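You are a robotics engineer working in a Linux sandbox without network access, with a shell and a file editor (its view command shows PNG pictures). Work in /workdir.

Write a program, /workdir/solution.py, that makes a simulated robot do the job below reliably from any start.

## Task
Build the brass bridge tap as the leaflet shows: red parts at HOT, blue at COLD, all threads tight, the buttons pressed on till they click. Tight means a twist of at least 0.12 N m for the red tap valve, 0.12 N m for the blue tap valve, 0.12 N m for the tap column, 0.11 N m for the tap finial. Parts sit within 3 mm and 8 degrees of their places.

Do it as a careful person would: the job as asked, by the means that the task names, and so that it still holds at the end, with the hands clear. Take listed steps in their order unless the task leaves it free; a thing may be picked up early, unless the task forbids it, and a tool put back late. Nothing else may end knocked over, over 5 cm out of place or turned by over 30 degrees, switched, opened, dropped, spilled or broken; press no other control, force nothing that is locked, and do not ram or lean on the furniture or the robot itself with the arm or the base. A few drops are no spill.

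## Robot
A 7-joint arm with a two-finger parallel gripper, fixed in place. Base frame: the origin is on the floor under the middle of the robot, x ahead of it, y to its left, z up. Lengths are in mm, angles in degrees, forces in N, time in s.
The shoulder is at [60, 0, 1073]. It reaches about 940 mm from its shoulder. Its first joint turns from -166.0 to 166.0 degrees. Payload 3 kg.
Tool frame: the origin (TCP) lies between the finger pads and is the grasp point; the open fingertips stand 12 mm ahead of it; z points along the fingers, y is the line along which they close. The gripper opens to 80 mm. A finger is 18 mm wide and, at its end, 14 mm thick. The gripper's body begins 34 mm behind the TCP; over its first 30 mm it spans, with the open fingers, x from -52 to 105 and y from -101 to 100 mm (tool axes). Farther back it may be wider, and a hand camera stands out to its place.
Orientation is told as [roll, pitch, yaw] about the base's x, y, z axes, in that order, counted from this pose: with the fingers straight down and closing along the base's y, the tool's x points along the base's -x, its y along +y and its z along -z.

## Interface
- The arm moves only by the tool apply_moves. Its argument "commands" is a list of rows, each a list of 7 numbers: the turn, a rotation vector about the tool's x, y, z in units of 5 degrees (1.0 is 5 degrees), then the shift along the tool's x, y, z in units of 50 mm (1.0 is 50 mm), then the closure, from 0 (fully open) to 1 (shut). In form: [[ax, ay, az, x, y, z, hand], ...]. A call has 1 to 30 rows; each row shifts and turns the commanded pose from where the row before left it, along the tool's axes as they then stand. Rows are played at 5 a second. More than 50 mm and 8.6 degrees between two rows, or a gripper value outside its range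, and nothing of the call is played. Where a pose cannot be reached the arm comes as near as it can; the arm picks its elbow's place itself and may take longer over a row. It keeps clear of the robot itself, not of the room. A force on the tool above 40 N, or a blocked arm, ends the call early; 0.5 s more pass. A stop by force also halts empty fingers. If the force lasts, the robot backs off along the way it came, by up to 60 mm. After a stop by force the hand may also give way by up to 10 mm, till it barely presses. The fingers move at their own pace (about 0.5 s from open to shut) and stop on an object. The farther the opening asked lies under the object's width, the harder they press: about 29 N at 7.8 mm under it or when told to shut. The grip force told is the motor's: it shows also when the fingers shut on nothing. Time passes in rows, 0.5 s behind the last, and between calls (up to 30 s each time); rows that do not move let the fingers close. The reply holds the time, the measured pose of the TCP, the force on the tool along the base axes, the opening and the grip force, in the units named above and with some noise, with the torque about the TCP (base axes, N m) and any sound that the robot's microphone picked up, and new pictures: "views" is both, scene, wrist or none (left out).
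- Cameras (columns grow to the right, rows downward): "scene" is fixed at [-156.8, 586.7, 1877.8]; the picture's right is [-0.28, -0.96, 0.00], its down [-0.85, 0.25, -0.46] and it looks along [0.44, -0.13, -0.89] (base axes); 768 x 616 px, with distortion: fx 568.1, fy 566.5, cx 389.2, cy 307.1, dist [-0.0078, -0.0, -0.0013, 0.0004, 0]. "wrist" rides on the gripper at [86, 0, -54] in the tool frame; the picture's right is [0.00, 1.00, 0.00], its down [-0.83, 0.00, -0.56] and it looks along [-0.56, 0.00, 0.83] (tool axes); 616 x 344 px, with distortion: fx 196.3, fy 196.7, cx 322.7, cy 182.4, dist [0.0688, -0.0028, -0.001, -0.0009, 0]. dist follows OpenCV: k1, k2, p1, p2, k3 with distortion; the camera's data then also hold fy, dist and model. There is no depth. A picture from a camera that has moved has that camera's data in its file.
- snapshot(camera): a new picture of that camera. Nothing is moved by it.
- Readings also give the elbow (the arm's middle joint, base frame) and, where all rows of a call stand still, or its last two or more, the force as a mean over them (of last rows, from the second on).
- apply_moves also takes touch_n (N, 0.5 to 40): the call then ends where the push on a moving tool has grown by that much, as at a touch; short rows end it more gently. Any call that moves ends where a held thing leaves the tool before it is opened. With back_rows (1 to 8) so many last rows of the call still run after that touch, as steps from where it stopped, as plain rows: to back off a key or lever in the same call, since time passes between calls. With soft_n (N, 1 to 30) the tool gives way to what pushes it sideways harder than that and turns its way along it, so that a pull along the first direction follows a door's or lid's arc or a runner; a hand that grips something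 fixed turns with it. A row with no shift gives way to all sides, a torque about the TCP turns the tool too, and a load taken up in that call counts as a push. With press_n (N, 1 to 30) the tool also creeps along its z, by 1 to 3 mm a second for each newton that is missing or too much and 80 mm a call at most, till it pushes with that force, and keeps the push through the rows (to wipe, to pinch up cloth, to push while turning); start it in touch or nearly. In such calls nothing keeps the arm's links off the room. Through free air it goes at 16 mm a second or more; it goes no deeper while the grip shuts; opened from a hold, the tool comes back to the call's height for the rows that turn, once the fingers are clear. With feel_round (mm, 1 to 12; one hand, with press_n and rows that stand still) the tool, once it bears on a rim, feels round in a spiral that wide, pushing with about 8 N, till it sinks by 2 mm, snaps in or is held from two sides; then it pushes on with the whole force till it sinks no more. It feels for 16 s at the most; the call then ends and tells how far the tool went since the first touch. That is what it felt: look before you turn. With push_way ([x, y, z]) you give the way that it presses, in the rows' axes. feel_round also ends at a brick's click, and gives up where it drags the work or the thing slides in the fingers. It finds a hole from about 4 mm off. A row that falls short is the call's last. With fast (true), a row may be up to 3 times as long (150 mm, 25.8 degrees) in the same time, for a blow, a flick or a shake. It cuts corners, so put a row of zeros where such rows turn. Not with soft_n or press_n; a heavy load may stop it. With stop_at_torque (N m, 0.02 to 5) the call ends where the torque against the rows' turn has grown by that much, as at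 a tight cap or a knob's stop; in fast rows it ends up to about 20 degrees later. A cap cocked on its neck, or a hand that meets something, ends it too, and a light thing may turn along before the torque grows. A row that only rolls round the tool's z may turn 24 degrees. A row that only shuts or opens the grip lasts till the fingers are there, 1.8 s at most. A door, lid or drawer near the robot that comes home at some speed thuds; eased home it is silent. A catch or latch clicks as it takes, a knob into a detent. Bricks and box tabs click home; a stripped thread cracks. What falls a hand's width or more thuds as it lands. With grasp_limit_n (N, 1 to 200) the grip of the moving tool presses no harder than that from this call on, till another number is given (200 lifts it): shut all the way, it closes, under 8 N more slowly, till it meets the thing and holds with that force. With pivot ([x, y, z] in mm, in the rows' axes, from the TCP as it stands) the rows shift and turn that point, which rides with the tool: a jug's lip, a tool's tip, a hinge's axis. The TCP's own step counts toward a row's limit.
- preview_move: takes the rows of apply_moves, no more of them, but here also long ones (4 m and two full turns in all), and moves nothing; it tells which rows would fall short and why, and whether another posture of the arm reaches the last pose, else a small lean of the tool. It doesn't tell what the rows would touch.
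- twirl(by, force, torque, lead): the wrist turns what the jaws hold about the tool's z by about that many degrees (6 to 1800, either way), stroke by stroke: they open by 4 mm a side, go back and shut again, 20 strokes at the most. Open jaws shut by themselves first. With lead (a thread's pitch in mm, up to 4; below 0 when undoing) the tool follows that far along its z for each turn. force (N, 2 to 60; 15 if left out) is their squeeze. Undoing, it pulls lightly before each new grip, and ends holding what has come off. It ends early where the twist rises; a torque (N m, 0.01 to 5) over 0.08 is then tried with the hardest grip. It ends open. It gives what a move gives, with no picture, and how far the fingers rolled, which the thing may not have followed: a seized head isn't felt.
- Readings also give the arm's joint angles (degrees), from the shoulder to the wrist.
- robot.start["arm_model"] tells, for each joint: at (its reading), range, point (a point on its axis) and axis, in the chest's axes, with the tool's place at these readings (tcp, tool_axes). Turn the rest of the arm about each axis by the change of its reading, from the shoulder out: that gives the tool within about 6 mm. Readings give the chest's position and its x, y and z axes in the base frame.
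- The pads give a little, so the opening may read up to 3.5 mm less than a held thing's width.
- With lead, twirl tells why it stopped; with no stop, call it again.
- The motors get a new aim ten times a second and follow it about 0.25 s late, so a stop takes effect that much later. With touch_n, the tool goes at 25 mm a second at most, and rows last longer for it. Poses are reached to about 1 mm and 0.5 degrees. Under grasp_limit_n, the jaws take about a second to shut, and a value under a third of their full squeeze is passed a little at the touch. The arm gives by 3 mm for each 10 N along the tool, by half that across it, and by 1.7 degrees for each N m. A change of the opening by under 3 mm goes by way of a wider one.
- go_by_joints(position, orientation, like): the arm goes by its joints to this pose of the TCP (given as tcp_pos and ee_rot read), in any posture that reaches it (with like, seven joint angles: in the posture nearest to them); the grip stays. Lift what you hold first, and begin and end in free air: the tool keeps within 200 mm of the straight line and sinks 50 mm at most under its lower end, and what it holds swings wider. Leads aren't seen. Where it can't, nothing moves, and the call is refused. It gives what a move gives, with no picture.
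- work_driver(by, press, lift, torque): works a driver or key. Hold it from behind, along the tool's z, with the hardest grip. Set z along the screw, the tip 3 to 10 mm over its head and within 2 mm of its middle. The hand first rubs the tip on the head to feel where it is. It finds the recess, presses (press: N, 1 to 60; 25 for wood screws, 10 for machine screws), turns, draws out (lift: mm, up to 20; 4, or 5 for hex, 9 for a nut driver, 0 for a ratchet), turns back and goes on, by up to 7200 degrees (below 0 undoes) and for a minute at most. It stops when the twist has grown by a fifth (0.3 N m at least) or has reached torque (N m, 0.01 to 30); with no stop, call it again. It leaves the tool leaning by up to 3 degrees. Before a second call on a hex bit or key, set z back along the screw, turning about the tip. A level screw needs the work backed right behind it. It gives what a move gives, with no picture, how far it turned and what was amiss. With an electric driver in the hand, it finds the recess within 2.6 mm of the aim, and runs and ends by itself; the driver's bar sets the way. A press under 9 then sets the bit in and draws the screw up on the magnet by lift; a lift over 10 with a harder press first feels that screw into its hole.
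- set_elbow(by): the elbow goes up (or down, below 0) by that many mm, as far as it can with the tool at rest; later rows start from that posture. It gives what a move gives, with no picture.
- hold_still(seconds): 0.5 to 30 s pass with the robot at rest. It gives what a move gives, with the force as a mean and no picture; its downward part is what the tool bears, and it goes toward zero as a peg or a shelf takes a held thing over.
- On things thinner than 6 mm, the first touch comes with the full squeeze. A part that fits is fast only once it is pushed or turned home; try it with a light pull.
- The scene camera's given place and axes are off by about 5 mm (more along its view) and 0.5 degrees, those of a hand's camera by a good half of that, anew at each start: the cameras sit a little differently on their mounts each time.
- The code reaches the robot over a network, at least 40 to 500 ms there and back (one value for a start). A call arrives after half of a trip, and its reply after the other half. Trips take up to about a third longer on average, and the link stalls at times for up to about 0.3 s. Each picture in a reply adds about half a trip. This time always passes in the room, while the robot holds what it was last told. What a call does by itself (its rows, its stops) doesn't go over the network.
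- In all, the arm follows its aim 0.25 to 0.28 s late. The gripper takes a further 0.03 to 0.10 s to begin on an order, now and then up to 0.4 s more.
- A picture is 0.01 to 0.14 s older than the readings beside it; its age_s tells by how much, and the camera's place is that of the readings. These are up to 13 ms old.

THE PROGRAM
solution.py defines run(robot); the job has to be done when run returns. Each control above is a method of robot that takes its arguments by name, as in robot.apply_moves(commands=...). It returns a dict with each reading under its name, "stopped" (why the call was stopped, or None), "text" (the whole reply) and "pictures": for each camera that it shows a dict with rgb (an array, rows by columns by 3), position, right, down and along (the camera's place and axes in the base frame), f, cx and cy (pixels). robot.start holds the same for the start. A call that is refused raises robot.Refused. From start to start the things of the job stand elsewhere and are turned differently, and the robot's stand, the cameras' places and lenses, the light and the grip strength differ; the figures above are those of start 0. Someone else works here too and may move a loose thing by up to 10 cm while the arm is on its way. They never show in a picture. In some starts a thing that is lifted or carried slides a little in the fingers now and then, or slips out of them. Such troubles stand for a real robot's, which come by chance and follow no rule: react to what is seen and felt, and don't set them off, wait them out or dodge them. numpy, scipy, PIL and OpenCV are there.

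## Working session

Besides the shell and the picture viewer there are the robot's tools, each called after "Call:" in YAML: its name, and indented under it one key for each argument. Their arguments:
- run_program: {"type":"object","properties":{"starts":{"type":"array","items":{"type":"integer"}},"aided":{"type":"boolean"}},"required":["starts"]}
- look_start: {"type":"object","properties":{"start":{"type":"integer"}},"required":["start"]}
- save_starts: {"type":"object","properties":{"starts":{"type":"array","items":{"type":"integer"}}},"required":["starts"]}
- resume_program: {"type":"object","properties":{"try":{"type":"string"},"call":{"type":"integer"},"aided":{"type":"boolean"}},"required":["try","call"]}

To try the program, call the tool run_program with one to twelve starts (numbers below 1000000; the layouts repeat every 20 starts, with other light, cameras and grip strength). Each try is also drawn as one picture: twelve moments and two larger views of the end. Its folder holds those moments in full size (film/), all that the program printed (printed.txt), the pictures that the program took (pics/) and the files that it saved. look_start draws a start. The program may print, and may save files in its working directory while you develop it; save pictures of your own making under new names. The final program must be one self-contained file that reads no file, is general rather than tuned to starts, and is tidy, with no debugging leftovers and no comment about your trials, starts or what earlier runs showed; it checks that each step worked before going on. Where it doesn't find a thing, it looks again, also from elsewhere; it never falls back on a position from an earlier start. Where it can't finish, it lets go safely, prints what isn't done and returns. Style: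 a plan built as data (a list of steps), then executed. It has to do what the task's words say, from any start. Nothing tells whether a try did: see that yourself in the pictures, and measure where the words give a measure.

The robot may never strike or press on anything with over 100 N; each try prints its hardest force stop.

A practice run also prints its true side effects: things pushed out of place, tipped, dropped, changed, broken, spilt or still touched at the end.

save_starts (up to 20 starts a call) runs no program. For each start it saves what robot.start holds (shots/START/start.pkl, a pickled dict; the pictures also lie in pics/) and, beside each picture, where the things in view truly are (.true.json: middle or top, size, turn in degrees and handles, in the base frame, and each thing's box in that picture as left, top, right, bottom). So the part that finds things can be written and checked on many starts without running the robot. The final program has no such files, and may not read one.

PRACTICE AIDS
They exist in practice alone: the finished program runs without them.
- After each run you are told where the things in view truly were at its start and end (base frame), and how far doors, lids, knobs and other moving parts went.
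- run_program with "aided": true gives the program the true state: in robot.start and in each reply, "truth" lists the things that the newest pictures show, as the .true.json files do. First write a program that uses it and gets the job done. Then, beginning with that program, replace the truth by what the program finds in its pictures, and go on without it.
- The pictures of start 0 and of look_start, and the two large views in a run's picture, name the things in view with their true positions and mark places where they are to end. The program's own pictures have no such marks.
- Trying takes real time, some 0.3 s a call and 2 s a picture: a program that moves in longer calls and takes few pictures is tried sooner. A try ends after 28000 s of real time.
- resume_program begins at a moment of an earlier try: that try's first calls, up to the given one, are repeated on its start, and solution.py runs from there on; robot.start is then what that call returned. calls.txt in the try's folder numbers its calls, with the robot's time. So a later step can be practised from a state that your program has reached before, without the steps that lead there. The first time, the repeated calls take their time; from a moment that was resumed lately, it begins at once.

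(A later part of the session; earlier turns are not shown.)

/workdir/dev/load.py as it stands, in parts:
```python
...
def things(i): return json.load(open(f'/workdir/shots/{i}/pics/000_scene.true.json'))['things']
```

```bash
cd /workdir; ls -la . src dev runs tmp | head -120; wc -l src/*.py dev/*.py
```

```text
.:
total 40
drwxr-xr-x  9 agent agent 4096 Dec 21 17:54 .
drwxr-xr-x 22 root  root  4096 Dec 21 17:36 ..
drwxr-xr-x  3 agent agent 4096 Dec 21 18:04 dev
drwxr-xr-x  2 agent agent 4096 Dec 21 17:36 pics
drwxr-xr-x 10 agent agent 4096 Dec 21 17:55 runs
drwxr-xr-x 22 agent agent 4096 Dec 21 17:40 shots
-rw-r--r--  1 agent agent 1442 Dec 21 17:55 solution.py
drwxr-xr-x  2 agent agent 4096 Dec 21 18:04 src
drwxr-xr-x  3 agent agent 4096 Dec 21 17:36 start0
drwxr-xr-x  2 agent agent 4096 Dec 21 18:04 tmp

dev:
total 36
drwxr-xr-x 3 agent agent 4096 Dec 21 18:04 .
drwxr-xr-x 9 agent agent 4096 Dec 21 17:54 ..
drwxr-xr-x 2 agent agent 4096 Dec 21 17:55 __pycache__
-rw-r--r-- 1 agent agent 3585 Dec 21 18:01 geo.py
-rw-r--r-- 1 agent agent 3493 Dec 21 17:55 lib0.py
-rw-r--r-- 1 agent agent  323 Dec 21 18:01 load.py
-rw-r--r-- 1 agent agent 1953 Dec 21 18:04 logrobot.py
-rw-r--r-- 1 agent agent 1763 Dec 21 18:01 prof.py
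-rw-r--r-- 1 agent agent 1056 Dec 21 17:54 vis0.py

runs:
total 40
drwxr-xr-x 10 agent agent 4096 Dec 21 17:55 .
drwxr-xr-x  9 agent agent 4096 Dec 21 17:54 ..
drwxr-xr-x  4 agent agent 4096 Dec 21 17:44 002_start0
drwxr-xr-x  4 agent agent 4096 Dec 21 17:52 003_start18
drwxr-xr-x  4 agent agent 4096 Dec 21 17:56 004_start12
drwxr-xr-x  4 agent agent 4096 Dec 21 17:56 004_start13
drwxr-xr-x  4 agent agent 4096 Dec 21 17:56 004_start15
drwxr-xr-x  4 agent agent 4096 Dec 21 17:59 004_start18
drwxr-xr-x  4 agent agent 4096 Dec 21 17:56 004_start5
drwxr-xr-x  4 agent agent 4096 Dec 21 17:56 004_start6

src:
total 40
drwxr-xr-x 2 agent agent 4096 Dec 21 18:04 .
drwxr-xr-x 9 agent agent 4096 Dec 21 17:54 ..
-rw-r--r-- 1 agent agent  243 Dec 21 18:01 a_head.py
-rw-r--r-- 1 agent agent 9558 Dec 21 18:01 b_geometry.py
-rw-r--r-- 1 agent agent 3542 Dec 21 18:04 c_parts.py
-rw-r--r-- 1 agent agent 2755 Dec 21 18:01 d_vision.py
-rw-r--r-- 1 agent agent 7586 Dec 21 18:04 g_arm.py

tmp:
total 8660
drwxr-xr-x 2 agent agent    4096 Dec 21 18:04 .
drwxr-xr-x 9 agent agent    4096 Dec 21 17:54 ..
-rw-r--r-- 1 agent agent 2201090 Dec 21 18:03 a.png
-rw-r--r-- 1 agent agent 1410560 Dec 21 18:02 b.png
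-rw-r--r-- 1 agent agent     531 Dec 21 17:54 c1.py
-rw-r--r-- 1 agent agent     710 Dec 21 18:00 c2.py
-rw-r--r-- 1 agent agent     971 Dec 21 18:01 c3.py
-rw-r--r-- 1 agent agent    1273 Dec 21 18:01 c4.py
-rw-r--r-- 1 agent agent     915 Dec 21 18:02 c5.py
-rw-r--r-- 1 agent agent    3129 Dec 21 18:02 c6.py
-rw-r--r-- 1 agent agent    1381 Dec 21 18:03 c7.py
-rw-r--r-- 1 agent agent     725 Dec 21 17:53 col.py
-rw-r--r-- 1 agent agent     692 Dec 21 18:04 k.py
-rw-r--r-- 1 agent agent 2632198 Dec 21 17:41 m0.png
-rw-r--r-- 1 agent agent 2565931 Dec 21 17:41 m1.png
-rw-r--r-- 1 agent agent     278 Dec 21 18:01 mount18.pkl
   11 src/a_head.py
  241 src/b_geometry.py
   74 src/c_parts.py
   55 src/d_vision.py
  160 src/g_arm.py
   60 dev/geo.py
   62 dev/lib0.py
    7 dev/load.py
   31 dev/logrobot.py
   31 dev/prof.py
   18 dev/vis0.py
  750 total
```

```bash
cd /workdir; cat src/a_head.py src/b_geometry.py src/c_parts.py
```

```text
"""Builds the brass bridge tap."""
import itertools
from dataclasses import dataclass, field

import cv2
import numpy as np
from scipy import ndimage
from scipy.spatial import ConvexHull, cKDTree
from scipy.spatial.transform import Rotation


# ---------------------------------------------------------------- geometry

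UP = np.array([0.0, 0.0, 1.0])


def vec(*values):
    return np.array(values, float)


def unit(v):
    v = np.asarray(v, float)
    return v / np.maximum(np.linalg.norm(v, axis=-1, keepdims=True), 1e-9)


def dot(a, b):
    return np.sum(a * b, axis=-1)


def turn(axis, degrees):
    """Rotation matrix about an axis."""
    return Rotation.from_rotvec(unit(axis) * degrees, degrees=True).as_matrix()


def rot_z(degrees):
    return turn(UP, degrees)


def swing(a, b):
    """Shortest rotation that takes direction a to direction b."""
    axis = np.cross(a, b)
    if np.linalg.norm(axis) < 1e-9:
        axis = np.cross(a, vec(0.6, 0.8, 0.01))
    return turn(axis, angle_between(a, b))


def angle_between(a, b):
    return np.degrees(np.arccos(np.clip(dot(unit(a), unit(b)), -1, 1)))


def wrap(degrees, period=360.0):
    return (degrees + period / 2) % period - period / 2


def heading(v):
    return np.degrees(np.arctan2(v[1], v[0]))


def level(degrees):
    """Horizontal unit vector with this heading."""
    return vec(np.cos(np.radians(degrees)), np.sin(np.radians(degrees)), 0)


class Pose:
    """A rigid placement: position p in mm and rotation matrix R."""

    def __init__(self, p=(0, 0, 0), R=np.eye(3)):
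        self.p = np.array(p, float)
        self.R = np.array(R, float)

    def __matmul__(self, other):
        return Pose(self.p + self.R @ other.p, self.R @ other.R)

    def inverse(self):
        return Pose(-self.R.T @ self.p, self.R.T)

    def to_world(self, points):
        return np.asarray(points, float) @ self.R.T + self.p

    def to_local(self, points):
        return (np.asarray(points, float) - self.p) @ self.R

    def moved(self, shift):
        return Pose(self.p + shift, self.R)

    def turned(self, R, about):
        return Pose(about + R @ (self.p - about), R @ self.R)

    def at(self, height):
        """The point on the own z axis at this height."""
        return self.p + height * self.axis

    def angle_to(self, other):
        return np.degrees(Rotation.from_matrix(self.R.T @ other.R).magnitude())

    @property
    def axis(self):
        return self.R[:, 2]

    @property
    def tilt(self):
        return angle_between(self.axis, UP)

    @property
    def yaw(self):
        return heading(swing(self.axis, UP) @ self.R[:, 0])


# ---------------------------------------------------------------- solids

BRASS, WHITE, BLACK, RED, BLUE, WALNUT, BEECH = range(7)


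def subdivide(points, spacing):
    """A polyline with extra points, so that no piece is longer than spacing."""
    points = np.asarray(points, float)
    pieces = [np.linspace(a, b, int(np.ceil(np.linalg.norm(b - a) / spacing)), endpoint=False)
              for a, b in zip(points[:-1], points[1:])]
    return np.vstack(pieces + [points[-1:]])


def loft(outline, profile, spacing=2.0):
    """Vertex grid of a closed outline in xy that is scaled along a (scale, z) profile."""
    profile = subdivide(profile, spacing)
    xy = profile[:, None, :1] * outline[None]
    return np.dstack([xy, np.repeat(profile[:, 1:], len(outline), axis=1)])


def circle(count):
    angles = np.arange(count) * 2 * np.pi / count
    return np.stack([np.cos(angles), np.sin(angles)], axis=1)


def lathe(profile, spacing=2.0):
    """Turned solid; the (radius, z) profile runs up on the outside and down in a bore."""
    widest = max(radius for radius, _ in profile)
    return loft(circle(int(np.clip(widest * 3.5, 24, 56))), profile, spacing)


def hex_prism(profile):
    corners = circle(6)[:, ::-1][::-1] / np.cos(np.pi / 6)
    return loft(subdivide(np.vstack([corners, corners[:1]]), 0.2)[:-1], profile)


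def slab(length, width, bottom, top, spacing=4.0):
    """A box round the z axis."""
    corners = vec((1, -1), (1, 1), (-1, 1), (-1, -1), (1, -1)) * (length, width) / 2
    size = max(length, width) / 2
    profile = [(0, bottom), (size, bottom), (size, top), (0, top)]
    return loft(subdivide(corners, spacing)[:-1] / size, profile, spacing)


def tube(path, radius):
    """A round tube along a path in the xz plane, given as (x, z) points."""
    path = np.insert(subdivide(path, 2.0), 1, 0, axis=1)
    side = vec(0, 1, 0)
    normal = np.cross(side, unit(np.gradient(path, axis=0)))
    ring = circle(28) * radius
    return path[:, None] + ring[None, :, :1] * normal[:, None] + ring[None, :, 1:] * side


class Shape:
    """A solid made of (material, vertex grid) skins, ready to yield its contours in a view."""

    def __init__(self, skins, voxel=0.6):
        edges, faces = zip(*(self._edges_and_faces(grid, material) for material, grid in skins))
        self.mid, self.tangent, self.n1, self.n2, self.crease, self.material = map(
            np.concatenate, zip(*edges))
        self.points, self.normals, self.point_material, self.area = map(np.concatenate, zip(*faces))
        corners = np.vstack([grid.reshape(-1, 3) for _, grid in skins])
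        self.low, self.high = corners.min(0), corners.max(0)
        self.centre = (self.low + self.high) / 2
        self.radius = np.linalg.norm(corners - self.centre, axis=1).max()
        self.hull = corners[ConvexHull(corners).vertices]
        self.voxel = voxel
        self.shell = self._voxelise(skins)

    @staticmethod
    def _edges_and_faces(grid, material):
        following = np.roll(grid, -1, axis=1)
        cross = np.cross(following[1:] - grid[:-1], grid[1:] - following[:-1])
        normal = unit(cross)
        centre = (grid[:-1] + grid[1:] + following[:-1] + following[1:]) / 4
        above = np.concatenate([normal, normal[-1:]])
        below = np.concatenate([normal[:1], normal])
        rings = ((grid + following) / 2, following - grid, below, above)
        ribs = ((grid[:-1] + grid[1:]) / 2, grid[1:] - grid[:-1], np.roll(normal, 1, axis=1), normal)
        mid, tangent, n1, n2 = (np.concatenate([a.reshape(-1, 3), b.reshape(-1, 3)])
                                for a, b in zip(rings, ribs))
        crease = dot(n1, n2) < np.cos(np.radians(33))
        keep = (dot(n1, n2) < 0.99999) & (np.linalg.norm(tangent, axis=1) > 0.2)
        edges = (mid[keep], unit(tangent[keep]), n1[keep], n2[keep], crease[keep],
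                 np.full(keep.sum(), material))
        area = np.linalg.norm(cross, axis=-1).ravel() / 2
        return edges, (centre.reshape(-1, 3), normal.reshape(-1, 3), np.full(len(area), material), area)

    def _voxelise(self, skins):
        """Marks a layer of cells just under the surface: enough to stop a ray."""
        shell = np.zeros(((self.high - self.low) / self.voxel).astype(int) + 3, bool)
        for _, grid in skins:
            following = np.roll(grid, -1, axis=1)
            normal = unit(np.cross(following[1:] - grid[:-1], grid[1:] - following[:-1]))
            for a, b in itertools.product(np.linspace(0.1, 0.9, 5), repeat=2):
                lower = grid[:-1] * (1 - a) + following[:-1] * a
                upper = grid[1:] * (1 - a) + following[1:] * a
                for depth in (1.0, 1.8):
                    inner = lower * (1 - b) + upper * b - normal * depth * self.voxel
                    shell[self._cells(inner, shell.shape)] = True
        shell[[0, -1]] = shell[:, [0, -1]] = shell[:, :, [0, -1]] = False
        return shell

    def _cells(self, points, size):
        cells = np.clip(((points - self.low) / self.voxel + 1).astype(int), 0, np.array(size) - 1)
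        return cells[..., 0], cells[..., 1], cells[..., 2]

    def blocks(self, points, eye):
        """Which points this solid hides from the eye; all in the solid's own frame."""
        way = unit(eye - points)
        way[way == 0] = 1e-9
        a, b = (self.low - points) / way, (self.high - points) / way
        enter = np.maximum(np.minimum(a, b).max(1), 0)
        leave = np.minimum(np.maximum(a, b).min(1), np.linalg.norm(eye - points, axis=1))
        hidden = np.zeros(len(points), bool)
        near = np.flatnonzero(leave > enter)
        if len(near):
            steps = np.arange(0, (leave - enter)[near].max(), 1.3 * self.voxel)
            run = np.minimum(enter[near, None] + steps, leave[near, None])
            samples = points[near, None] + run[..., None] * way[near, None]
            hidden[near] = self.shell[self._cells(samples, self.shell.shape)].any(1)
        return hidden

    def contours(self, eye, limit):
        """Visible outline and crease points with their normals across the line of sight."""
        sight = eye - self.mid
        front1, front2 = dot(self.n1, sight) > 0, dot(self.n2, sight) > 0
        outline = front1 != front2
        index = np.flatnonzero(outline | (front1 & self.crease))
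        if len(index) > limit:
            index = index[np.linspace(0, len(index) - 1, limit).astype(int)]
        sight, outward = unit(sight[index]), unit(self.n1[index] + self.n2[index])
        across = unit(np.cross(self.tangent[index], sight))
        across *= np.where(dot(across, outward) < 0, -1, 1)[:, None]
        grazing = unit(outward - dot(outward, sight)[:, None] * sight)
        normal = np.where(self.crease[index, None], across, grazing)
        seen = ~self.blocks(self.mid[index] + outward * self.voxel * 0.7, eye)
        index = index[seen]
        return self.mid[index], normal[seen], self.material[index], outline[index]

    def sample(self, count):
        """Indices of surface points spread evenly by area."""
        total = np.cumsum(self.area)
        return np.searchsorted(total, (np.arange(count) * 0.618034 % 1) * total[-1])
# ---------------------------------------------------------------- the kit's shapes

POST_SPACING = 85.0
RIM_HEIGHT = 90.0
BASE_SIZE = (270.0, 110.0, 24.0)
LABEL_PLACE = {RED: vec(-85, -43.5, 24), BLUE: vec(85, -43.5, 24)}
SPOUT_PATH = [(14, 16.9), (37, 16.2), (46, 15.6), (52, 16), (57, 17.7), (61.5, 21), (69.9, 31.9),
              (78.7, 45.1), (84, 52), (89, 56.2), (94, 58.2), (100, 59.3), (114.7, 60.7),
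              (120.5, 60), (125.5, 57.8), (130, 54.2), (134, 49.3), (140.5, 37.8), (145, 28)]


def body_shape():
    cup = [(16.2, 58), (18.1, 68), (18.1, 90), (9.4, 90), (9.4, 70)]
    post = lathe([(26, 24), (26, 26), (14.8, 31.5), (12.5, 37), (13.4, 46)] + cup)
    skins = [(BRASS, post + (side * POST_SPACING, 0, 0)) for side in (-1, 1)]
    skins += [(BRASS, lathe([(0, 45), (7.8, 46), (12.7, 50.5)] + cup)),
              (BRASS, tube([(-72, 56.5), (-13, 56.5)], 8.2)),
              (BRASS, tube([(13, 56.5), (72, 56.5)], 8.2)),
              (WALNUT, slab(BASE_SIZE[0] - 1, BASE_SIZE[1] - 1, 0, BASE_SIZE[2] - 0.5))]
    return Shape(skins, voxel=1.2)


def seat_shape():
    return Shape([(WHITE, lathe([(4.9, 0), (8, 0), (9, 1), (9, 11), (8, 12), (4.9, 12), (4.9, 0)]))])


def valve_shape(colour):
    return Shape([(BRASS, lathe([(0, 0), (7.2, 0), (8.2, 1), (8.2, 9)])),
                  (BRASS, hex_prism([(8, 9), (11, 9), (11, 21), (8, 21)])),
                  (colour, lathe([(8.9, 21), (8.9, 26.8), (4.4, 26.8)])),
                  (BRASS, lathe([(4.4, 26.8), (4.4, 56.8), (3.6, 57.8), (0, 57.8)]))])


def cover_shape():
    return Shape([(BRASS, lathe([(14, 0), (17.4, 0), (18.1, 1.6), (17.4, 3), (17.4, 12), (17, 15.8),
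                                 (15.7, 19.8), (13.3, 23.4), (10.6, 25.5), (10.6, 27), (5, 27),
                                 (5, 22), (14, 16), (14, 0)]))])


def handle_shape():
    arm = lathe([(3.8, 9), (3.4, 14), (3.7, 18), (5.3, 21), (6, 23.5), (5.3, 26), (3, 28), (0, 28.5)])
    hub = lathe([(4.9, 0), (10.8, 0), (10.8, 15.8), (4.9, 15.8), (4.9, 0)])
    return Shape([(BRASS, hub)] + [
        (BRASS, Pose((0, 0, 8), rot_z(90 * k) @ turn(vec(0, 1, 0), 90)).to_world(arm)) for k in range(4)])


def button_shape(colour):
    return Shape([(BRASS, lathe([(4.6, 8), (4.6, 0), (10.9, 0), (10.9, 3), (10.5, 3)])),
                  (colour, lathe([(10.5, 3), (10.5, 11), (9.4, 13.2), (6.9, 14.7), (3.5, 15.7), (0, 16)]))])


def column_shape():
    return Shape([(BRASS, lathe([(0, 0), (8, 0), (8, 8.8), (16.4, 8.8), (16.4, 12.2), (11.8, 16.4),
                                 (11.6, 29.7), (13.2, 33.1), (11.4, 37.9), (11.2, 54.1), (14.7, 57.9),
                                 (14.7, 63), (6.1, 63), (6.1, 117.5), (4, 118.3), (3.8, 128),
                                 (0, 128)]))], voxel=0.8)


def seal_shape():
    return Shape([(BLACK, lathe([(6.9, 0), (13.8, 0), (13.8, 8.6), (6.9, 8.6), (6.9, 0)]))])


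def spout_shape():
    hub = lathe([(7, 0), (14.2, 0), (14.2, 2), (16.2, 9.2), (17.6, 18.2), (16.3, 26.8), (14.2, 34),
                 (14.2, 36.4), (7, 36.4), (7, 0)])
    nozzle = Pose((145.8, 0, 25), turn(vec(0, 1, 0), -22)).to_world(
        lathe([(0, 0), (9.6, 0), (9.6, 7.5), (7.5, 8.5)]))
    return Shape([(BRASS, hub), (BRASS, tube(SPOUT_PATH, 7.5)), (BRASS, nozzle)], voxel=0.9)


def finial_shape():
    return Shape([(BRASS, lathe([(4, 9), (4, 0), (12.7, 0), (12.7, 10.6), (8.7, 14.7), (4.5, 18.9),
                                 (5, 21), (7.1, 24.3), (7.9, 27.4), (7.3, 29.7), (5.9, 31.8),
                                 (3.2, 34), (0, 35)]))])
```

```bash
cd /workdir; cat src/d_vision.py src/g_arm.py
```

```text
# ---------------------------------------------------------------- pictures

class View:
    """A picture with its camera; mount is the correction of the camera's given place."""

    def __init__(self, picture, mount, tool=None, opening=None):
        self.rgb = picture["rgb"]
        self.focal = vec(picture["f"], picture.get("fy", picture["f"]))
        self.middle = vec(picture["cx"], picture["cy"])
        self.distortion = np.array(picture.get("dist", np.zeros(5)), float)
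        axes = np.column_stack([picture["right"], picture["down"], picture["along"]])
        self.given = Pose(picture["position"], Rotation.from_matrix(axes).as_matrix())
        self.mount, self.tool, self.opening = mount, tool, opening
        self.size = vec(self.rgb.shape[1], self.rgb.shape[0])
        colour = self.rgb.astype(np.float32)
        logs = np.log(cv2.GaussianBlur(colour, (0, 0), 0.6) + 4)
        self.logs = np.dstack([logs.mean(2), logs[..., 0] - logs[..., 1], logs[..., 1] - logs[..., 2]])

    @property
    def camera(self):
        return self.given @ self.mount

    @property
    def eye(self):
        return self.given.to_world(self.mount.p)

    def project(self, points):
        """Pixel of each point; points behind or far beside the camera land outside the picture."""
        local = self.camera.to_local(points)
        x, y = np.moveaxis(np.clip(local[..., :2] / np.maximum(local[..., 2:], 1e-3), -2.2, 2.2), -1, 0)
        k1, k2, p1, p2, k3 = self.distortion
        r2 = x * x + y * y
        gain = 1 + r2 * (k1 + r2 * (k2 + r2 * k3))
        bent = np.stack([x * gain + 2 * p1 * x * y + p2 * (r2 + 2 * x * x),
                         y * gain + 2 * p2 * x * y + p1 * (r2 + 2 * y * y)], axis=-1)
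        return np.where(local[..., 2:] > 1, bent * self.focal + self.middle, -1e3)

    def rays(self, pixels):
        matrix = np.array([[self.focal[0], 0, self.middle[0]], [0, self.focal[1], self.middle[1]], [0, 0, 1]])
        flat = cv2.undistortPoints(np.asarray(pixels, float).reshape(-1, 1, 2), matrix, self.distortion)
        return unit(np.insert(flat[:, 0], 2, 1, axis=1) @ self.camera.R.T)

    def on_plane(self, pixels, z):
        """Where the rays through these pixels meet the level z."""
        rays = self.rays(pixels)
        return self.eye + rays * ((z - self.eye[2]) / np.minimum(rays[:, 2], -1e-3))[:, None]

    def inside(self, pixels, margin=2):
        return np.all((pixels >= margin) & (pixels <= self.size - 1 - margin), axis=-1)

    @staticmethod
    def read(image, pixels):
        """Interpolated image values at a two-dimensional array of pixels."""
        return cv2.remap(image, pixels.astype(np.float32), None, cv2.INTER_LINEAR,
                         borderMode=cv2.BORDER_REPLICATE)
# ---------------------------------------------------------------- the arm

DOWNWARD = np.diag([-1.0, 1.0, -1.0])
OPEN_WIDE = 80.0


def tool_axes(yaw, lean=0.0):
    """Fingers down, turned by yaw; a positive lean swings them away from the camera's side."""
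    return rot_z(yaw) @ turn(vec(0, 1, 0), -lean) @ DOWNWARD


class Kinematics:
    """The arm's joints as robot.start describes them, for judging poses before going there."""

    def __init__(self, start):
        model = start["arm_model"]
        chest = Pose(start["chest position"], np.array(start["chest axes"]).T)
        self.rest = np.array(model["at"], float)
        self.limits = np.array(model["range"], float)
        self.points = chest.to_world(model["point"])
        self.axes = unit(np.array(model["axis"]) @ chest.R.T)
        self.tool = chest @ Pose(model["tcp"], np.array(model["tool_axes"]).T)
        self.shoulder = self.points[0]

    def bearing(self, point):
        return heading(point - self.shoulder)

    def distance(self, point):
        return np.linalg.norm((point - self.shoulder)[..., :2], axis=-1)

    def lean_and_twist(self, pose):
        """Splits a tool pose into a lean (rotation vector) and the wrist's twist from outward."""
        lean = swing(-UP, pose.axis)
        yaw = heading(-(lean.T @ pose.R[:, 0]))
        return Rotation.from_matrix(lean).as_rotvec(), wrap(yaw - self.bearing(pose.p) - 45) + 45

    def between(self, a, b, shares):
        """Poses on the straight way from a to b, with the wrist kept off its end stop."""
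        (lean_a, twist_a), (lean_b, twist_b) = self.lean_and_twist(a), self.lean_and_twist(b)
        yaw_a = self.bearing(a.p) + twist_a
        yaw_b = self.bearing(a.p) + wrap(self.bearing(b.p) - self.bearing(a.p)) + twist_b
        leans = Rotation.from_rotvec([lean_a + (lean_b - lean_a) * s for s in shares]).as_matrix()
        return [Pose(a.p + (b.p - a.p) * s, lean @ rot_z(yaw_a + (yaw_b - yaw_a) * s) @ DOWNWARD)
                for s, lean in zip(shares, leans)]

    def span(self, a, b):
        """Length in mm and turn in degrees of the way from a to b."""
        poses = self.between(a, b, np.linspace(0, 1, 5))
        return np.linalg.norm(b.p - a.p), sum(p.angle_to(q) for p, q in zip(poses[:-1], poses[1:]))

    def forward(self, joints):
        R = np.tile(np.eye(3), (len(joints), 1, 1))
        shift = np.zeros((len(joints), 3))
        points, axes = [], []
        for point, axis, angles in zip(self.points, self.axes, (joints - self.rest).T):
            points.append(R @ point + shift)
            axes.append(R @ axis)
            R = R @ Rotation.from_rotvec(angles[:, None] * axis, degrees=True).as_matrix()
            shift = points[-1] - R @ point
        return R @ self.tool.p + shift, R @ self.tool.R, np.stack(points, 1), np.stack(axes, 1)

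    def solve(self, poses):
        """Spare travel in degrees of the tightest joint (elbow up), and the joints' places."""
        want_p, want_R = np.array([p.p for p in poses]), np.array([p.R for p in poses])
        joints = np.array([(self.bearing(p.p), 15, 0, 95, 0, 70, -self.lean_and_twist(p)[1]) for p in poses])
        moving = [0, 1, 3, 4, 5, 6]
        for _ in range(22):
            p, R, points, axes = self.forward(joints)
            twist = Rotation.from_matrix(want_R @ R.transpose(0, 2, 1)).as_rotvec()
            error = np.hstack([want_p - p, twist * 300])
            jacobian = np.dstack([np.cross(axes, p[:, None] - points), axes * 300])[:, moving]
            normal = jacobian @ jacobian.transpose(0, 2, 1) + 100 * np.eye(6)
            step = np.degrees(np.linalg.solve(normal, jacobian @ error[..., None]))[..., 0]
            joints[:, moving] += step / np.maximum(np.abs(step).max(1, keepdims=True) / 20, 1)
            joints[:, 3] = np.maximum(joints[:, 3], STRETCHED_ELBOW)
        spare = np.minimum(joints - self.limits[:, 0], self.limits[:, 1] - joints)
        spare[:, 3] = np.minimum(spare[:, 3], joints[:, 3] - STRETCHED_ELBOW)
        spare[:, 5] = np.minimum(spare[:, 5], joints[:, 5])
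        return np.where(np.linalg.norm(error, axis=1) < 2, spare.min(1), -1.0), points


STRETCHED_ELBOW = 28.0


class Arm:
    """Moves the tool along poses and keeps the newest readings."""

    def __init__(self, robot):
        self.robot = robot
        self.kinematics = Kinematics(robot.start)
        self.mount = Pose()
        self._take(robot.start)
        self.aim = self.pose
        self.closure = float(np.clip(1 - self.opening / OPEN_WIDE, 0, 1))

    def _take(self, reply):
        self.reply = reply
        turned = Rotation.from_euler("xyz", reply["ee_rot"], degrees=True).as_matrix()
        self.pose = Pose(reply["tcp_pos"], turned @ DOWNWARD)
        self.opening = reply["gripper_width"]
        self.force = np.array(reply.get("mean force", reply["force"]), float)

    def call(self, name, **arguments):
        """Runs one of the robot's own routines, after which it aims at where it stands."""
        self._take(getattr(self.robot, name)(**arguments))
        self.aim = self.pose

    def play(self, poses, rest=0, **options):
        """Sends one row a pose and then resting rows; tells whether all of them were played."""
        poses = list(poses)
        poses += [poses[-1] if poses else self.aim] * rest
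        for first in range(0, len(poses), 30):
            rows = []
            for pose in poses[first:first + 30]:
                step = self.aim.inverse() @ pose
                spin = Rotation.from_matrix(step.R).as_rotvec(degrees=True)
                rows.append(np.round([*spin / 5, *step.p / 50, self.closure], 6).tolist())
                self.aim = pose
            self._take(self.robot.apply_moves(commands=rows, **options))
            complete = not self.reply["stopped"] and "out of reach" not in self.reply["text"]
            if not complete or "press_n" in options or "soft_n" in options:
                self.aim = self.pose
            if not complete:
                return False
        return True

    def go(self, *waypoints, pace=42.0, rest=0, **options):
        """Goes through the waypoints at pace mm a row at most, easing into each of them."""
        poses, last = [], self.aim
        for waypoint in waypoints:
            length, angle = self.kinematics.span(last, waypoint)
            rows = max(length / pace, angle / 7.0, 1e-3)
            eased = rows > 1.5
            count = int(np.ceil(rows + eased))
            strides = np.ones(count)
            if eased:
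                strides[[0, -1]] = 0.5
            poses += self.kinematics.between(last, waypoint, np.cumsum(strides) / strides.sum())
            last = waypoint
        return self.play(poses, rest, **options)

    def settle(self, goal, within=0.4, tries=4):
        """Corrects what the joints' friction has left of a move; tells the remaining error."""
        for attempt in range(tries + 1):
            error = np.linalg.norm((goal.p - self.pose.p) * (1, 1, 0.5))
            if attempt == tries or (error < within and self.pose.angle_to(goal) < 0.5):
                break
            self.aim = self.pose
            self.play([goal], rest=1)
        return error

    def grip(self, width, **options):
        self.closure = float(np.clip(1 - width / OPEN_WIDE, 0, 1))
        self.play([], rest=2, **options)

    def look(self, camera="wrist"):
        picture = self.robot.snapshot(camera=camera)["pictures"][camera]
        if camera == "wrist":
            return View(picture, self.mount, self.pose, self.opening)
        return View(picture, Pose())
```

```bash
cd /workdir; cat dev/load.py dev/geo.py dev/logrobot.py solution.py
```

```text
import glob, pickle, json, time, sys
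def _load(g, upto='z'):
    for f in sorted(glob.glob('/workdir/src/*.py')):
        if f.split('/')[-1][0] <= upto:
            exec(compile(open(f).read(), f, 'exec'), g)
_load(globals())
def things(i): return json.load(open(f'/workdir/shots/{i}/pics/000_scene.true.json'))['things']
import sys; sys.path.insert(0,'/workdir/dev')
from load import *
def measure(shape,pose,view,reach=3.0,limit=600,others=()):
    eye=pose.to_local(view.eye)
    X,N,mat,outl=shape.contours(eye,limit)
    Xw=pose.to_world(X); Nw=N@pose.R.T
    uv=view.project(Xw); d=view.project(Xw+Nw*0.5)-uv; ppm=np.linalg.norm(d,axis=1)*2; n=unit(d)
    ok=view.inside(uv,reach+3)
    if not ok.any(): return None
    X,N,Xw,Nw,uv,n,ppm,outl=(a[ok] for a in (X,N,Xw,Nw,uv,n,ppm,outl))
    s=np.arange(-reach-1,reach+1.01,0.5)
    t=n[:,::-1]*(1,-1)
    if not hasattr(view,'f32'): view.f32=np.sqrt(view.rgb.astype('f4'))
    prof=sum(view.read(view.f32,uv[:,None]+s[None,:,None]*n[:,None]+k*t[:,None]) for k in (-1,0,1))/3
    g=prof[:,2:]-prof[:,:-2]
    gm=g.mean(-1,keepdims=True); e=np.sqrt(gm[...,0]**2+6*((g-gm)**2).sum(-1)); s=s[1:-1]
    sc=e*np.exp(-0.5*(s/reach)**2)
    k=np.clip(sc.argmax(1),1,len(s)-2); i=np.arange(len(k))
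    a,b,c=e[i,k-1],e[i,k],e[i,k+1]
    off=s[k]+0.5*np.clip(0.5*(a-c)/np.minimum(a-2*b+c,-1e-6),-1,1)
    w=np.clip(b/0.8,0,1)**2*(b>=a)*(b>=c)
    return dict(X=X,N=N,Xw=Xw,Nw=Nw,uv=uv,n=n,ppm=ppm,off=off,w=w,outl=outl)
def fit(items,mount,reaches,cal=False,free=(0,1,2,5),verbose=False):
    """items: list of [shape,pose,views]"""
    for reach in reaches:
        P=6*len(items)+6; H=np.eye(P)*1e-4; g=np.zeros(P); res=[]
        for j,(shape,pose,views) in enumerate(items):
            for v in views:
                m=measure(shape,pose,v,reach)
                if m is None: continue
                J=np.zeros((len(m['w']),P)); c=pose.to_world(shape.centre)
                Jo=np.hstack([m['Nw'],np.cross(m['Xw']-c,m['Nw'])*np.pi/180])
                J[:,6*j+np.array(free)]=Jo[:,list(free)]
                if cal:
                    Rc=v.camera.R
                    J[:,-6:]=-np.hstack([m['Nw']@Rc,np.cross(m['Xw']-v.eye,m['Nw'])@Rc*np.pi/180])
                J*=m['ppm'][:,None]
                w=m['w']/(1+(m['off']/(reach/3))**2)
                H+=J.T@(J*w[:,None]); g+=J.T@(w*m['off']); res.append(m['off'][m['w']>0.5])
        x=np.linalg.solve(H,g)
        for j,it in enumerate(items):
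            c=it[1].to_world(it[0].centre); d=x[6*j:6*j+6]
            it[1]=it[1].turned(Rotation.from_rotvec(d[3:],degrees=True).as_matrix(),c).moved(d[:3])
        if cal:
            nm=mount@Pose(x[-6:-3],Rotation.from_rotvec(x[-3:],degrees=True).as_matrix()); mount.p,mount.R=nm.p,nm.R
        if verbose: print(reach,'mad',np.median(np.abs(np.concatenate(res))).round(3),mount.p.round(2),Rotation.from_matrix(mount.R).as_rotvec(degrees=True).round(2),items[0][1].p.round(2),round(items[0][1].yaw,2))
def overlay(shape,pose,view,size=400,w=None,centre=None,draw=True):
    o=pose.to_world(shape.centre if centre is None else centre); d=unit(o-view.eye); ex=unit(np.cross(d,UP)); ey=np.cross(d,ex)
    w=w or shape.radius*2.2+4
    a,b=np.meshgrid((np.arange(size)-size/2)*w/size,(np.arange(size)-size/2)*w/size)
    uv=view.project(o+a[...,None]*ex+b[...,None]*ey).astype('f4')
    im=cv2.remap(view.rgb,uv,None,cv2.INTER_CUBIC)[:,:,::-1].copy()
    if draw:
        X,N,mat,outl=shape.contours(pose.to_local(view.eye),3000); Xw=pose.to_world(X)-view.eye
        D=np.linalg.norm(o-view.eye); q=np.stack([Xw@ex,Xw@ey],1)/(Xw@d)[:,None]*D*size/w+size/2
        for p,ol in zip(q,outl): cv2.circle(im,(int(p[0]*8),int(p[1]*8)),8,(0,255,0) if ol else (255,255,0),-1,cv2.LINE_AA,3)
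    return im
def grid(ims,n):
    ims=list(ims); ims+=[np.zeros_like(ims[0])]*(-len(ims)%n)
    return np.vstack([np.hstack(ims[k:k+n]) for k in range(0,len(ims),n)])
import pickle, time, numpy as np
STD=('time','tcp_pos','ee_rot','force:','ft_torque','gripper_width','finger_force','joint angles','elbow','chest','joints allow','truth','stops so far')
class Logged:
    """Practice only: writes every call to trace.txt and keeps the pictures."""
    def __init__(s,robot,keep=True):
        s.robot=robot; s.start=robot.start; s.Refused=robot.Refused; s.f=open('trace.txt','w',buffering=1); s.n=0; s.last=robot.start; s.truth={}
        s.pics=open('pics.pkl','wb') if keep else None; s.tag=''; s.t0=time.time(); s.seen=robot.start.get('truth')
    def say(s,*a): print('#',*a,file=s.f)
    def __getattr__(s,name):
        def call(**kw):
            r=getattr(s.robot,name)(**kw); s.n+=1
            if r.get('truth'): s.seen=r['truth']
            opts={k:(v if k!='commands' else len(v)) for k,v in kw.items()}
            if 'tcp_pos' in r:
                s.last=r; extra=[l for l in r['text'].split('\n') if not l.startswith(STD)]
                print(s.n,name[:6],*(f'{k[:5]}={v}' for k,v in opts.items()),f"t={r['time']} p={r['tcp_pos']} r={r['ee_rot']} F={r['force']} T={r['ft_torque']} w={r['gripper_width']} g={r['finger_force']}".replace(', ',','),*extra,file=s.f)
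            else: print(s.n,name,opts,r['text'][:200] if name!='snapshot' else '',file=s.f)
            if s.pics and r.get('pictures'):
                pickle.dump(dict(n=s.n,tag=s.tag,pictures=r['pictures'],truth=r.get('truth'),reading={k:v for k,v in s.last.items() if k not in('pictures','truth')}),s.pics); s.pics.flush()
            return r
        return call
def read_pics(path):
    out=[]
    with open(path+'/pics.pkl','rb') as f:
        while True:
            try: out.append(pickle.load(f))
            except EOFError: return out
def which(robot):
    for i in range(20):
        s=pickle.load(open(f'/workdir/shots/{i}/start.pkl','rb'))
        if np.linalg.norm(np.array(s['tcp_pos'])-robot.start['tcp_pos'])<3: return i
import sys; sys.path.insert(0,'/workdir/dev')
from lib0 import *
def run(robot):
    a=Arm(robot); a.verbose=False
    k=which(robot); th=things(k)
    B=V(*th[0]['centre']); B[2]=994
    az=np.degrees(np.arctan2(B[1],B[0]-60))
    for yaw,tilt,dist in ((0,0,170),(60,-20,200),(130,0,200),(-70,0,200),(0,-25,170)):
        a.move(*view_pose(B,dist,az+yaw,tilt),still=2); a.shot('body')
    want={18:[1,2,3,7,8,12,13,14,15],13:None,15:None,6:None,12:None,5:None}[k]
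    if want is None: want=[i for i,t in enumerate(th) if t['tilt']>60]
    if k==18:
        a.move(V(620,108,1100),down(0,25)); a.move(V(640,108,985),down(0,25),still=2); a.shot('bodyside')
    for i in want:
        t=th[i]; c=V(*t['centre']); foot,top=t['foot_top_z']
        az=np.degrees(np.arctan2(c[1],c[0]-60))
        views=[(0,20,V(12,0,0),max(top-8,foot+26)),(0,-25,V(45,0,0),top+22),(80,-10,V(15,0,0),top+25),(-80,-10,V(15,0,0),top+25)]
        if t['name']=='tap column': views=[(0,30,V(-15,0,0),top-15),(0,30,V(-30,0,0),top-50),(0,0,V(0,0,0),top+20),(80,-10,V(15,0,0),top+25)]
        if t['name']=='swan spout': views=[(0,20,V(-20,0,0),top+5),(0,-25,V(45,0,0),top+22),(90,0,V(-40,0,0),top+25),(-80,-10,V(15,0,0),top+25)]
        for dy,tilt,off,z in views:
            R=down(az+dy,tilt); p=V(*c[:2],z)+rz(az+dy)@off
            a.move(V(*a.aim[0][:2],1075),still=0); a.move(V(*p[:2],1075),R,still=0)
            a.move(p,R,still=2); a.shot(f'{i}')
    a.save()
```

View /workdir/start0/pics/000_scene.png

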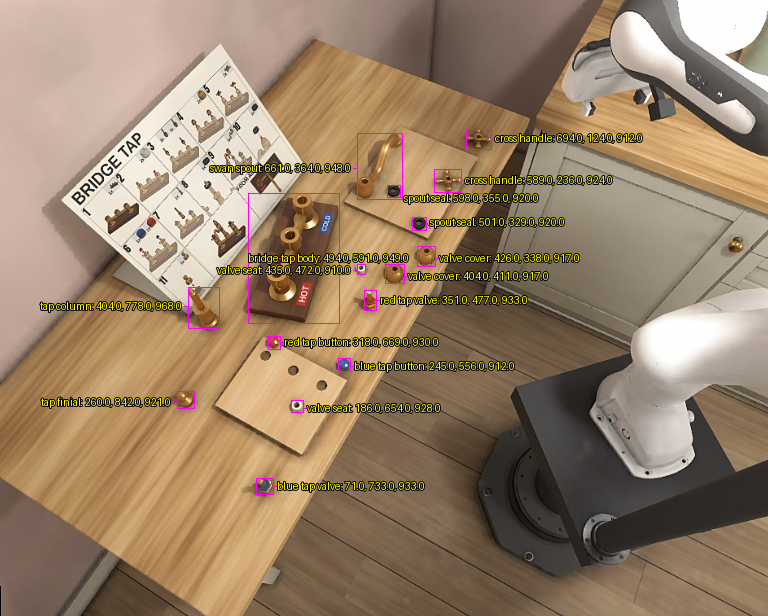

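```bash
cd /workdir; python -c "
import sys; sys.path.insert(0,'dev')
from load import *
for k in (18,2):
  for i,t in enumerate(things(k)): print(k,i,{a:b for a,b in t.items() if a!='box'})
s=pickle.load(open('shots/18/start.pkl','rb')); print(s.keys()); print(s['text'])
"; ls shots/18 shots/18/pics
```

```text
18 0 {'name': 'bridge tap body', 'centre': [678.0, 108.0, 949.0], 'size': [270.0, 110.0, 90.0], 'yaw': 94.0, 'tilt': 0, 'foot_top_z': [904.0, 994.0]}
18 1 {'name': 'valve seat', 'centre': [533.0, 160.0, 910.0], 'size': [18.0, 18.0, 12.0], 'yaw': 84.0, 'tilt': 0, 'foot_top_z': [904.0, 916.0]}
18 2 {'name': 'valve cover', 'centre': [521.0, -344.0, 917.0], 'size': [36.0, 36.0, 27.0], 'yaw': -2.0, 'tilt': 0, 'foot_top_z': [904.0, 931.0]}
18 3 {'name': 'cross handle', 'centre': [478.0, 65.0, 912.0], 'size': [57.0, 57.0, 16.0], 'yaw': -123.0, 'tilt': 0, 'foot_top_z': [904.0, 920.0]}
18 4 {'name': 'valve seat', 'centre': [685.0, 415.0, 910.0], 'size': [18.0, 18.0, 12.0], 'yaw': -177.0, 'tilt': 0, 'foot_top_z': [904.0, 916.0]}
18 5 {'name': 'valve cover', 'centre': [694.0, -121.0, 917.0], 'size': [36.0, 36.0, 27.0], 'yaw': -150.0, 'tilt': 0, 'foot_top_z': [904.0, 931.0]}
18 6 {'name': 'cross handle', 'centre': [461.0, -233.0, 924.0], 'size': [57.0, 57.0, 16.0], 'yaw': -18.0, 'tilt': 0, 'foot_top_z': [916.0, 932.0]}
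18 7 {'name': 'spout seal', 'centre': [454.0, -97.0, 920.0], 'size': [28.0, 28.0, 9.0], 'yaw': -148.0, 'tilt': 0, 'foot_top_z': [916.0, 925.0]}
18 8 {'name': 'swan spout', 'centre': [606.0, -162.0, 948.0], 'size': [35.0, 173.0, 70.0], 'yaw': 1.0, 'tilt': 4, 'foot_top_z': [907.0, 988.0]}
18 9 {'name': 'spout seal', 'centre': [442.0, -166.0, 920.0], 'size': [28.0, 28.0, 9.0], 'yaw': 112.0, 'tilt': 0, 'foot_top_z': [916.0, 925.0]}
18 10 {'name': 'red tap valve', 'centre': [709.0, 335.0, 933.0], 'size': [22.0, 25.0, 58.0], 'yaw': -18.0, 'tilt': 0, 'foot_top_z': [904.0, 962.0]}
18 11 {'name': 'red tap button', 'centre': [665.0, 342.0, 912.0], 'size': [22.0, 22.0, 16.0], 'yaw': -12.0, 'tilt': 0, 'foot_top_z': [904.0, 920.0]}
18 12 {'name': 'blue tap valve', 'centre': [449.0, 506.0, 933.0], 'size': [22.0, 25.0, 58.0], 'yaw': -90.0, 'tilt': 0, 'foot_top_z': [904.0, 962.0]}
18 13 {'name': 'blue tap button', 'centre': [587.0, 363.0, 930.0], 'size': [22.0, 22.0, 16.0], 'yaw': 87.0, 'tilt': 0, 'foot_top_z': [922.0, 938.0]}
18 14 {'name': 'tap column', 'centre': [522.0, 502.0, 968.0], 'size': [33.0, 33.0, 128.0], 'yaw': 125.0, 'tilt': 0, 'foot_top_z': [904.0, 1032.0]}
18 15 {'name': 'tap finial', 'centre': [514.0, 232.0, 921.0], 'size': [26.0, 26.0, 35.0], 'yaw': -78.0, 'tilt': 0, 'foot_top_z': [904.0, 939.0]}
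2 0 {'name': 'bridge tap body', 'centre': [298.0, 523.0, 949.0], 'size': [270.0, 110.0, 90.0], 'yaw': -41.0, 'tilt': 0, 'foot_top_z': [904.0, 994.0]}
2 1 {'name': 'valve seat', 'centre': [223.0, 779.0, 910.0], 'size': [18.0, 18.0, 12.0], 'yaw': -58.0, 'tilt': 0, 'foot_top_z': [904.0, 916.0]}
2 2 {'name': 'valve cover', 'centre': [387.0, 265.0, 929.0], 'size': [36.0, 36.0, 27.0], 'yaw': -83.0, 'tilt': 0, 'foot_top_z': [916.0, 943.0]}
2 3 {'name': 'cross handle', 'centre': [477.0, 233.0, 924.0], 'size': [57.0, 57.0, 16.0], 'yaw': -30.0, 'tilt': 0, 'foot_top_z': [916.0, 932.0]}
2 4 {'name': 'valve seat', 'centre': [142.0, 838.0, 910.0], 'size': [18.0, 18.0, 12.0], 'yaw': 96.0, 'tilt': 0, 'foot_top_z': [904.0, 916.0]}
2 5 {'name': 'valve cover', 'centre': [518.0, 487.0, 917.0], 'size': [36.0, 36.0, 27.0], 'yaw': 10.0, 'tilt': 0, 'foot_top_z': [904.0, 931.0]}
2 6 {'name': 'cross handle', 'centre': [557.0, 80.0, 912.0], 'size': [57.0, 57.0, 16.0], 'yaw': 164.0, 'tilt': 0, 'foot_top_z': [904.0, 920.0]}
2 7 {'name': 'spout seal', 'centre': [432.0, 306.0, 920.0], 'size': [28.0, 28.0, 9.0], 'yaw': -133.0, 'tilt': 0, 'foot_top_z': [916.0, 925.0]}
2 8 {'name': 'swan spout', 'centre': [551.0, 330.0, 948.0], 'size': [35.0, 173.0, 70.0], 'yaw': 48.0, 'tilt': 4, 'foot_top_z': [907.0, 988.0]}
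2 9 {'name': 'red tap valve', 'centre': [183.0, 456.0, 933.0], 'size': [22.0, 25.0, 58.0], 'yaw': -125.0, 'tilt': 0, 'foot_top_z': [904.0, 962.0]}
2 10 {'name': 'red tap button', 'centre': [121.0, 723.0, 930.0], 'size': [22.0, 22.0, 16.0], 'yaw': -29.0, 'tilt': 0, 'foot_top_z': [922.0, 938.0]}
2 11 {'name': 'blue tap valve', 'centre': [315.0, 333.0, 933.0], 'size': [22.0, 25.0, 58.0], 'yaw': 179.0, 'tilt': 0, 'foot_top_z': [904.0, 962.0]}
2 12 {'name': 'blue tap button', 'centre': [72.0, 591.0, 930.0], 'size': [22.0, 22.0, 16.0], 'yaw': -83.0, 'tilt': 0, 'foot_top_z': [922.0, 938.0]}
2 13 {'name': 'tap column', 'centre': [-14.0, 753.0, 968.0], 'size': [33.0, 33.0, 128.0], 'yaw': 77.0, 'tilt': 0, 'foot_top_z': [904.0, 1032.0]}
2 14 {'name': 'tap finial', 'centre': [343.0, 663.0, 921.0], 'size': [26.0, 26.0, 35.0], 'yaw': 139.0, 'tilt': 0, 'foot_top_z': [904.0, 939.0]}
2 15 {'name': 'parts block', 'centre': [92.0, 665.0, 913.0], 'size': [150.0, 180.0, 18.0], 'yaw': -43.0, 'tilt': 0, 'foot_top_z': [904.0, 922.0]}
dict_keys(['stopped', 'text', 'time', 'tcp_pos', 'ee_rot', 'force', 'ft_torque', 'gripper_width', 'finger_force', 'joint angles', 'elbow', 'chest position', 'chest axes', 'pictures', 'arm_model'])
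time: 0.0
tcp_pos: [519.1, 75.7, 1177.9]
ee_rot: [0.0, 0.0, -0.1]
force: [0.4, 0.0, 0.4]
ft_torque: [-0.01, 0.0, 0.02]
gripper_width: 80.0
finger_force: 0.1
joint angles: [8.1, -17.3, 1.1, 121.5, 0.3, 75.8, 9.1]
elbow: [44.9, -3.2, 1398.9]
chest position: [0.1, -0.1, 1073.1]
chest axes: [[1.0, -0.0004, 0.0], [0.0004, 1.0, 0.0], [0.0, 0.0, 1.0]]
shots/18:
pics
start.pkl

shots/18/pics:
000_scene.json
000_scene.png
000_scene.true.json
000_wrist.json
000_wrist.png
000_wrist.true.json
```

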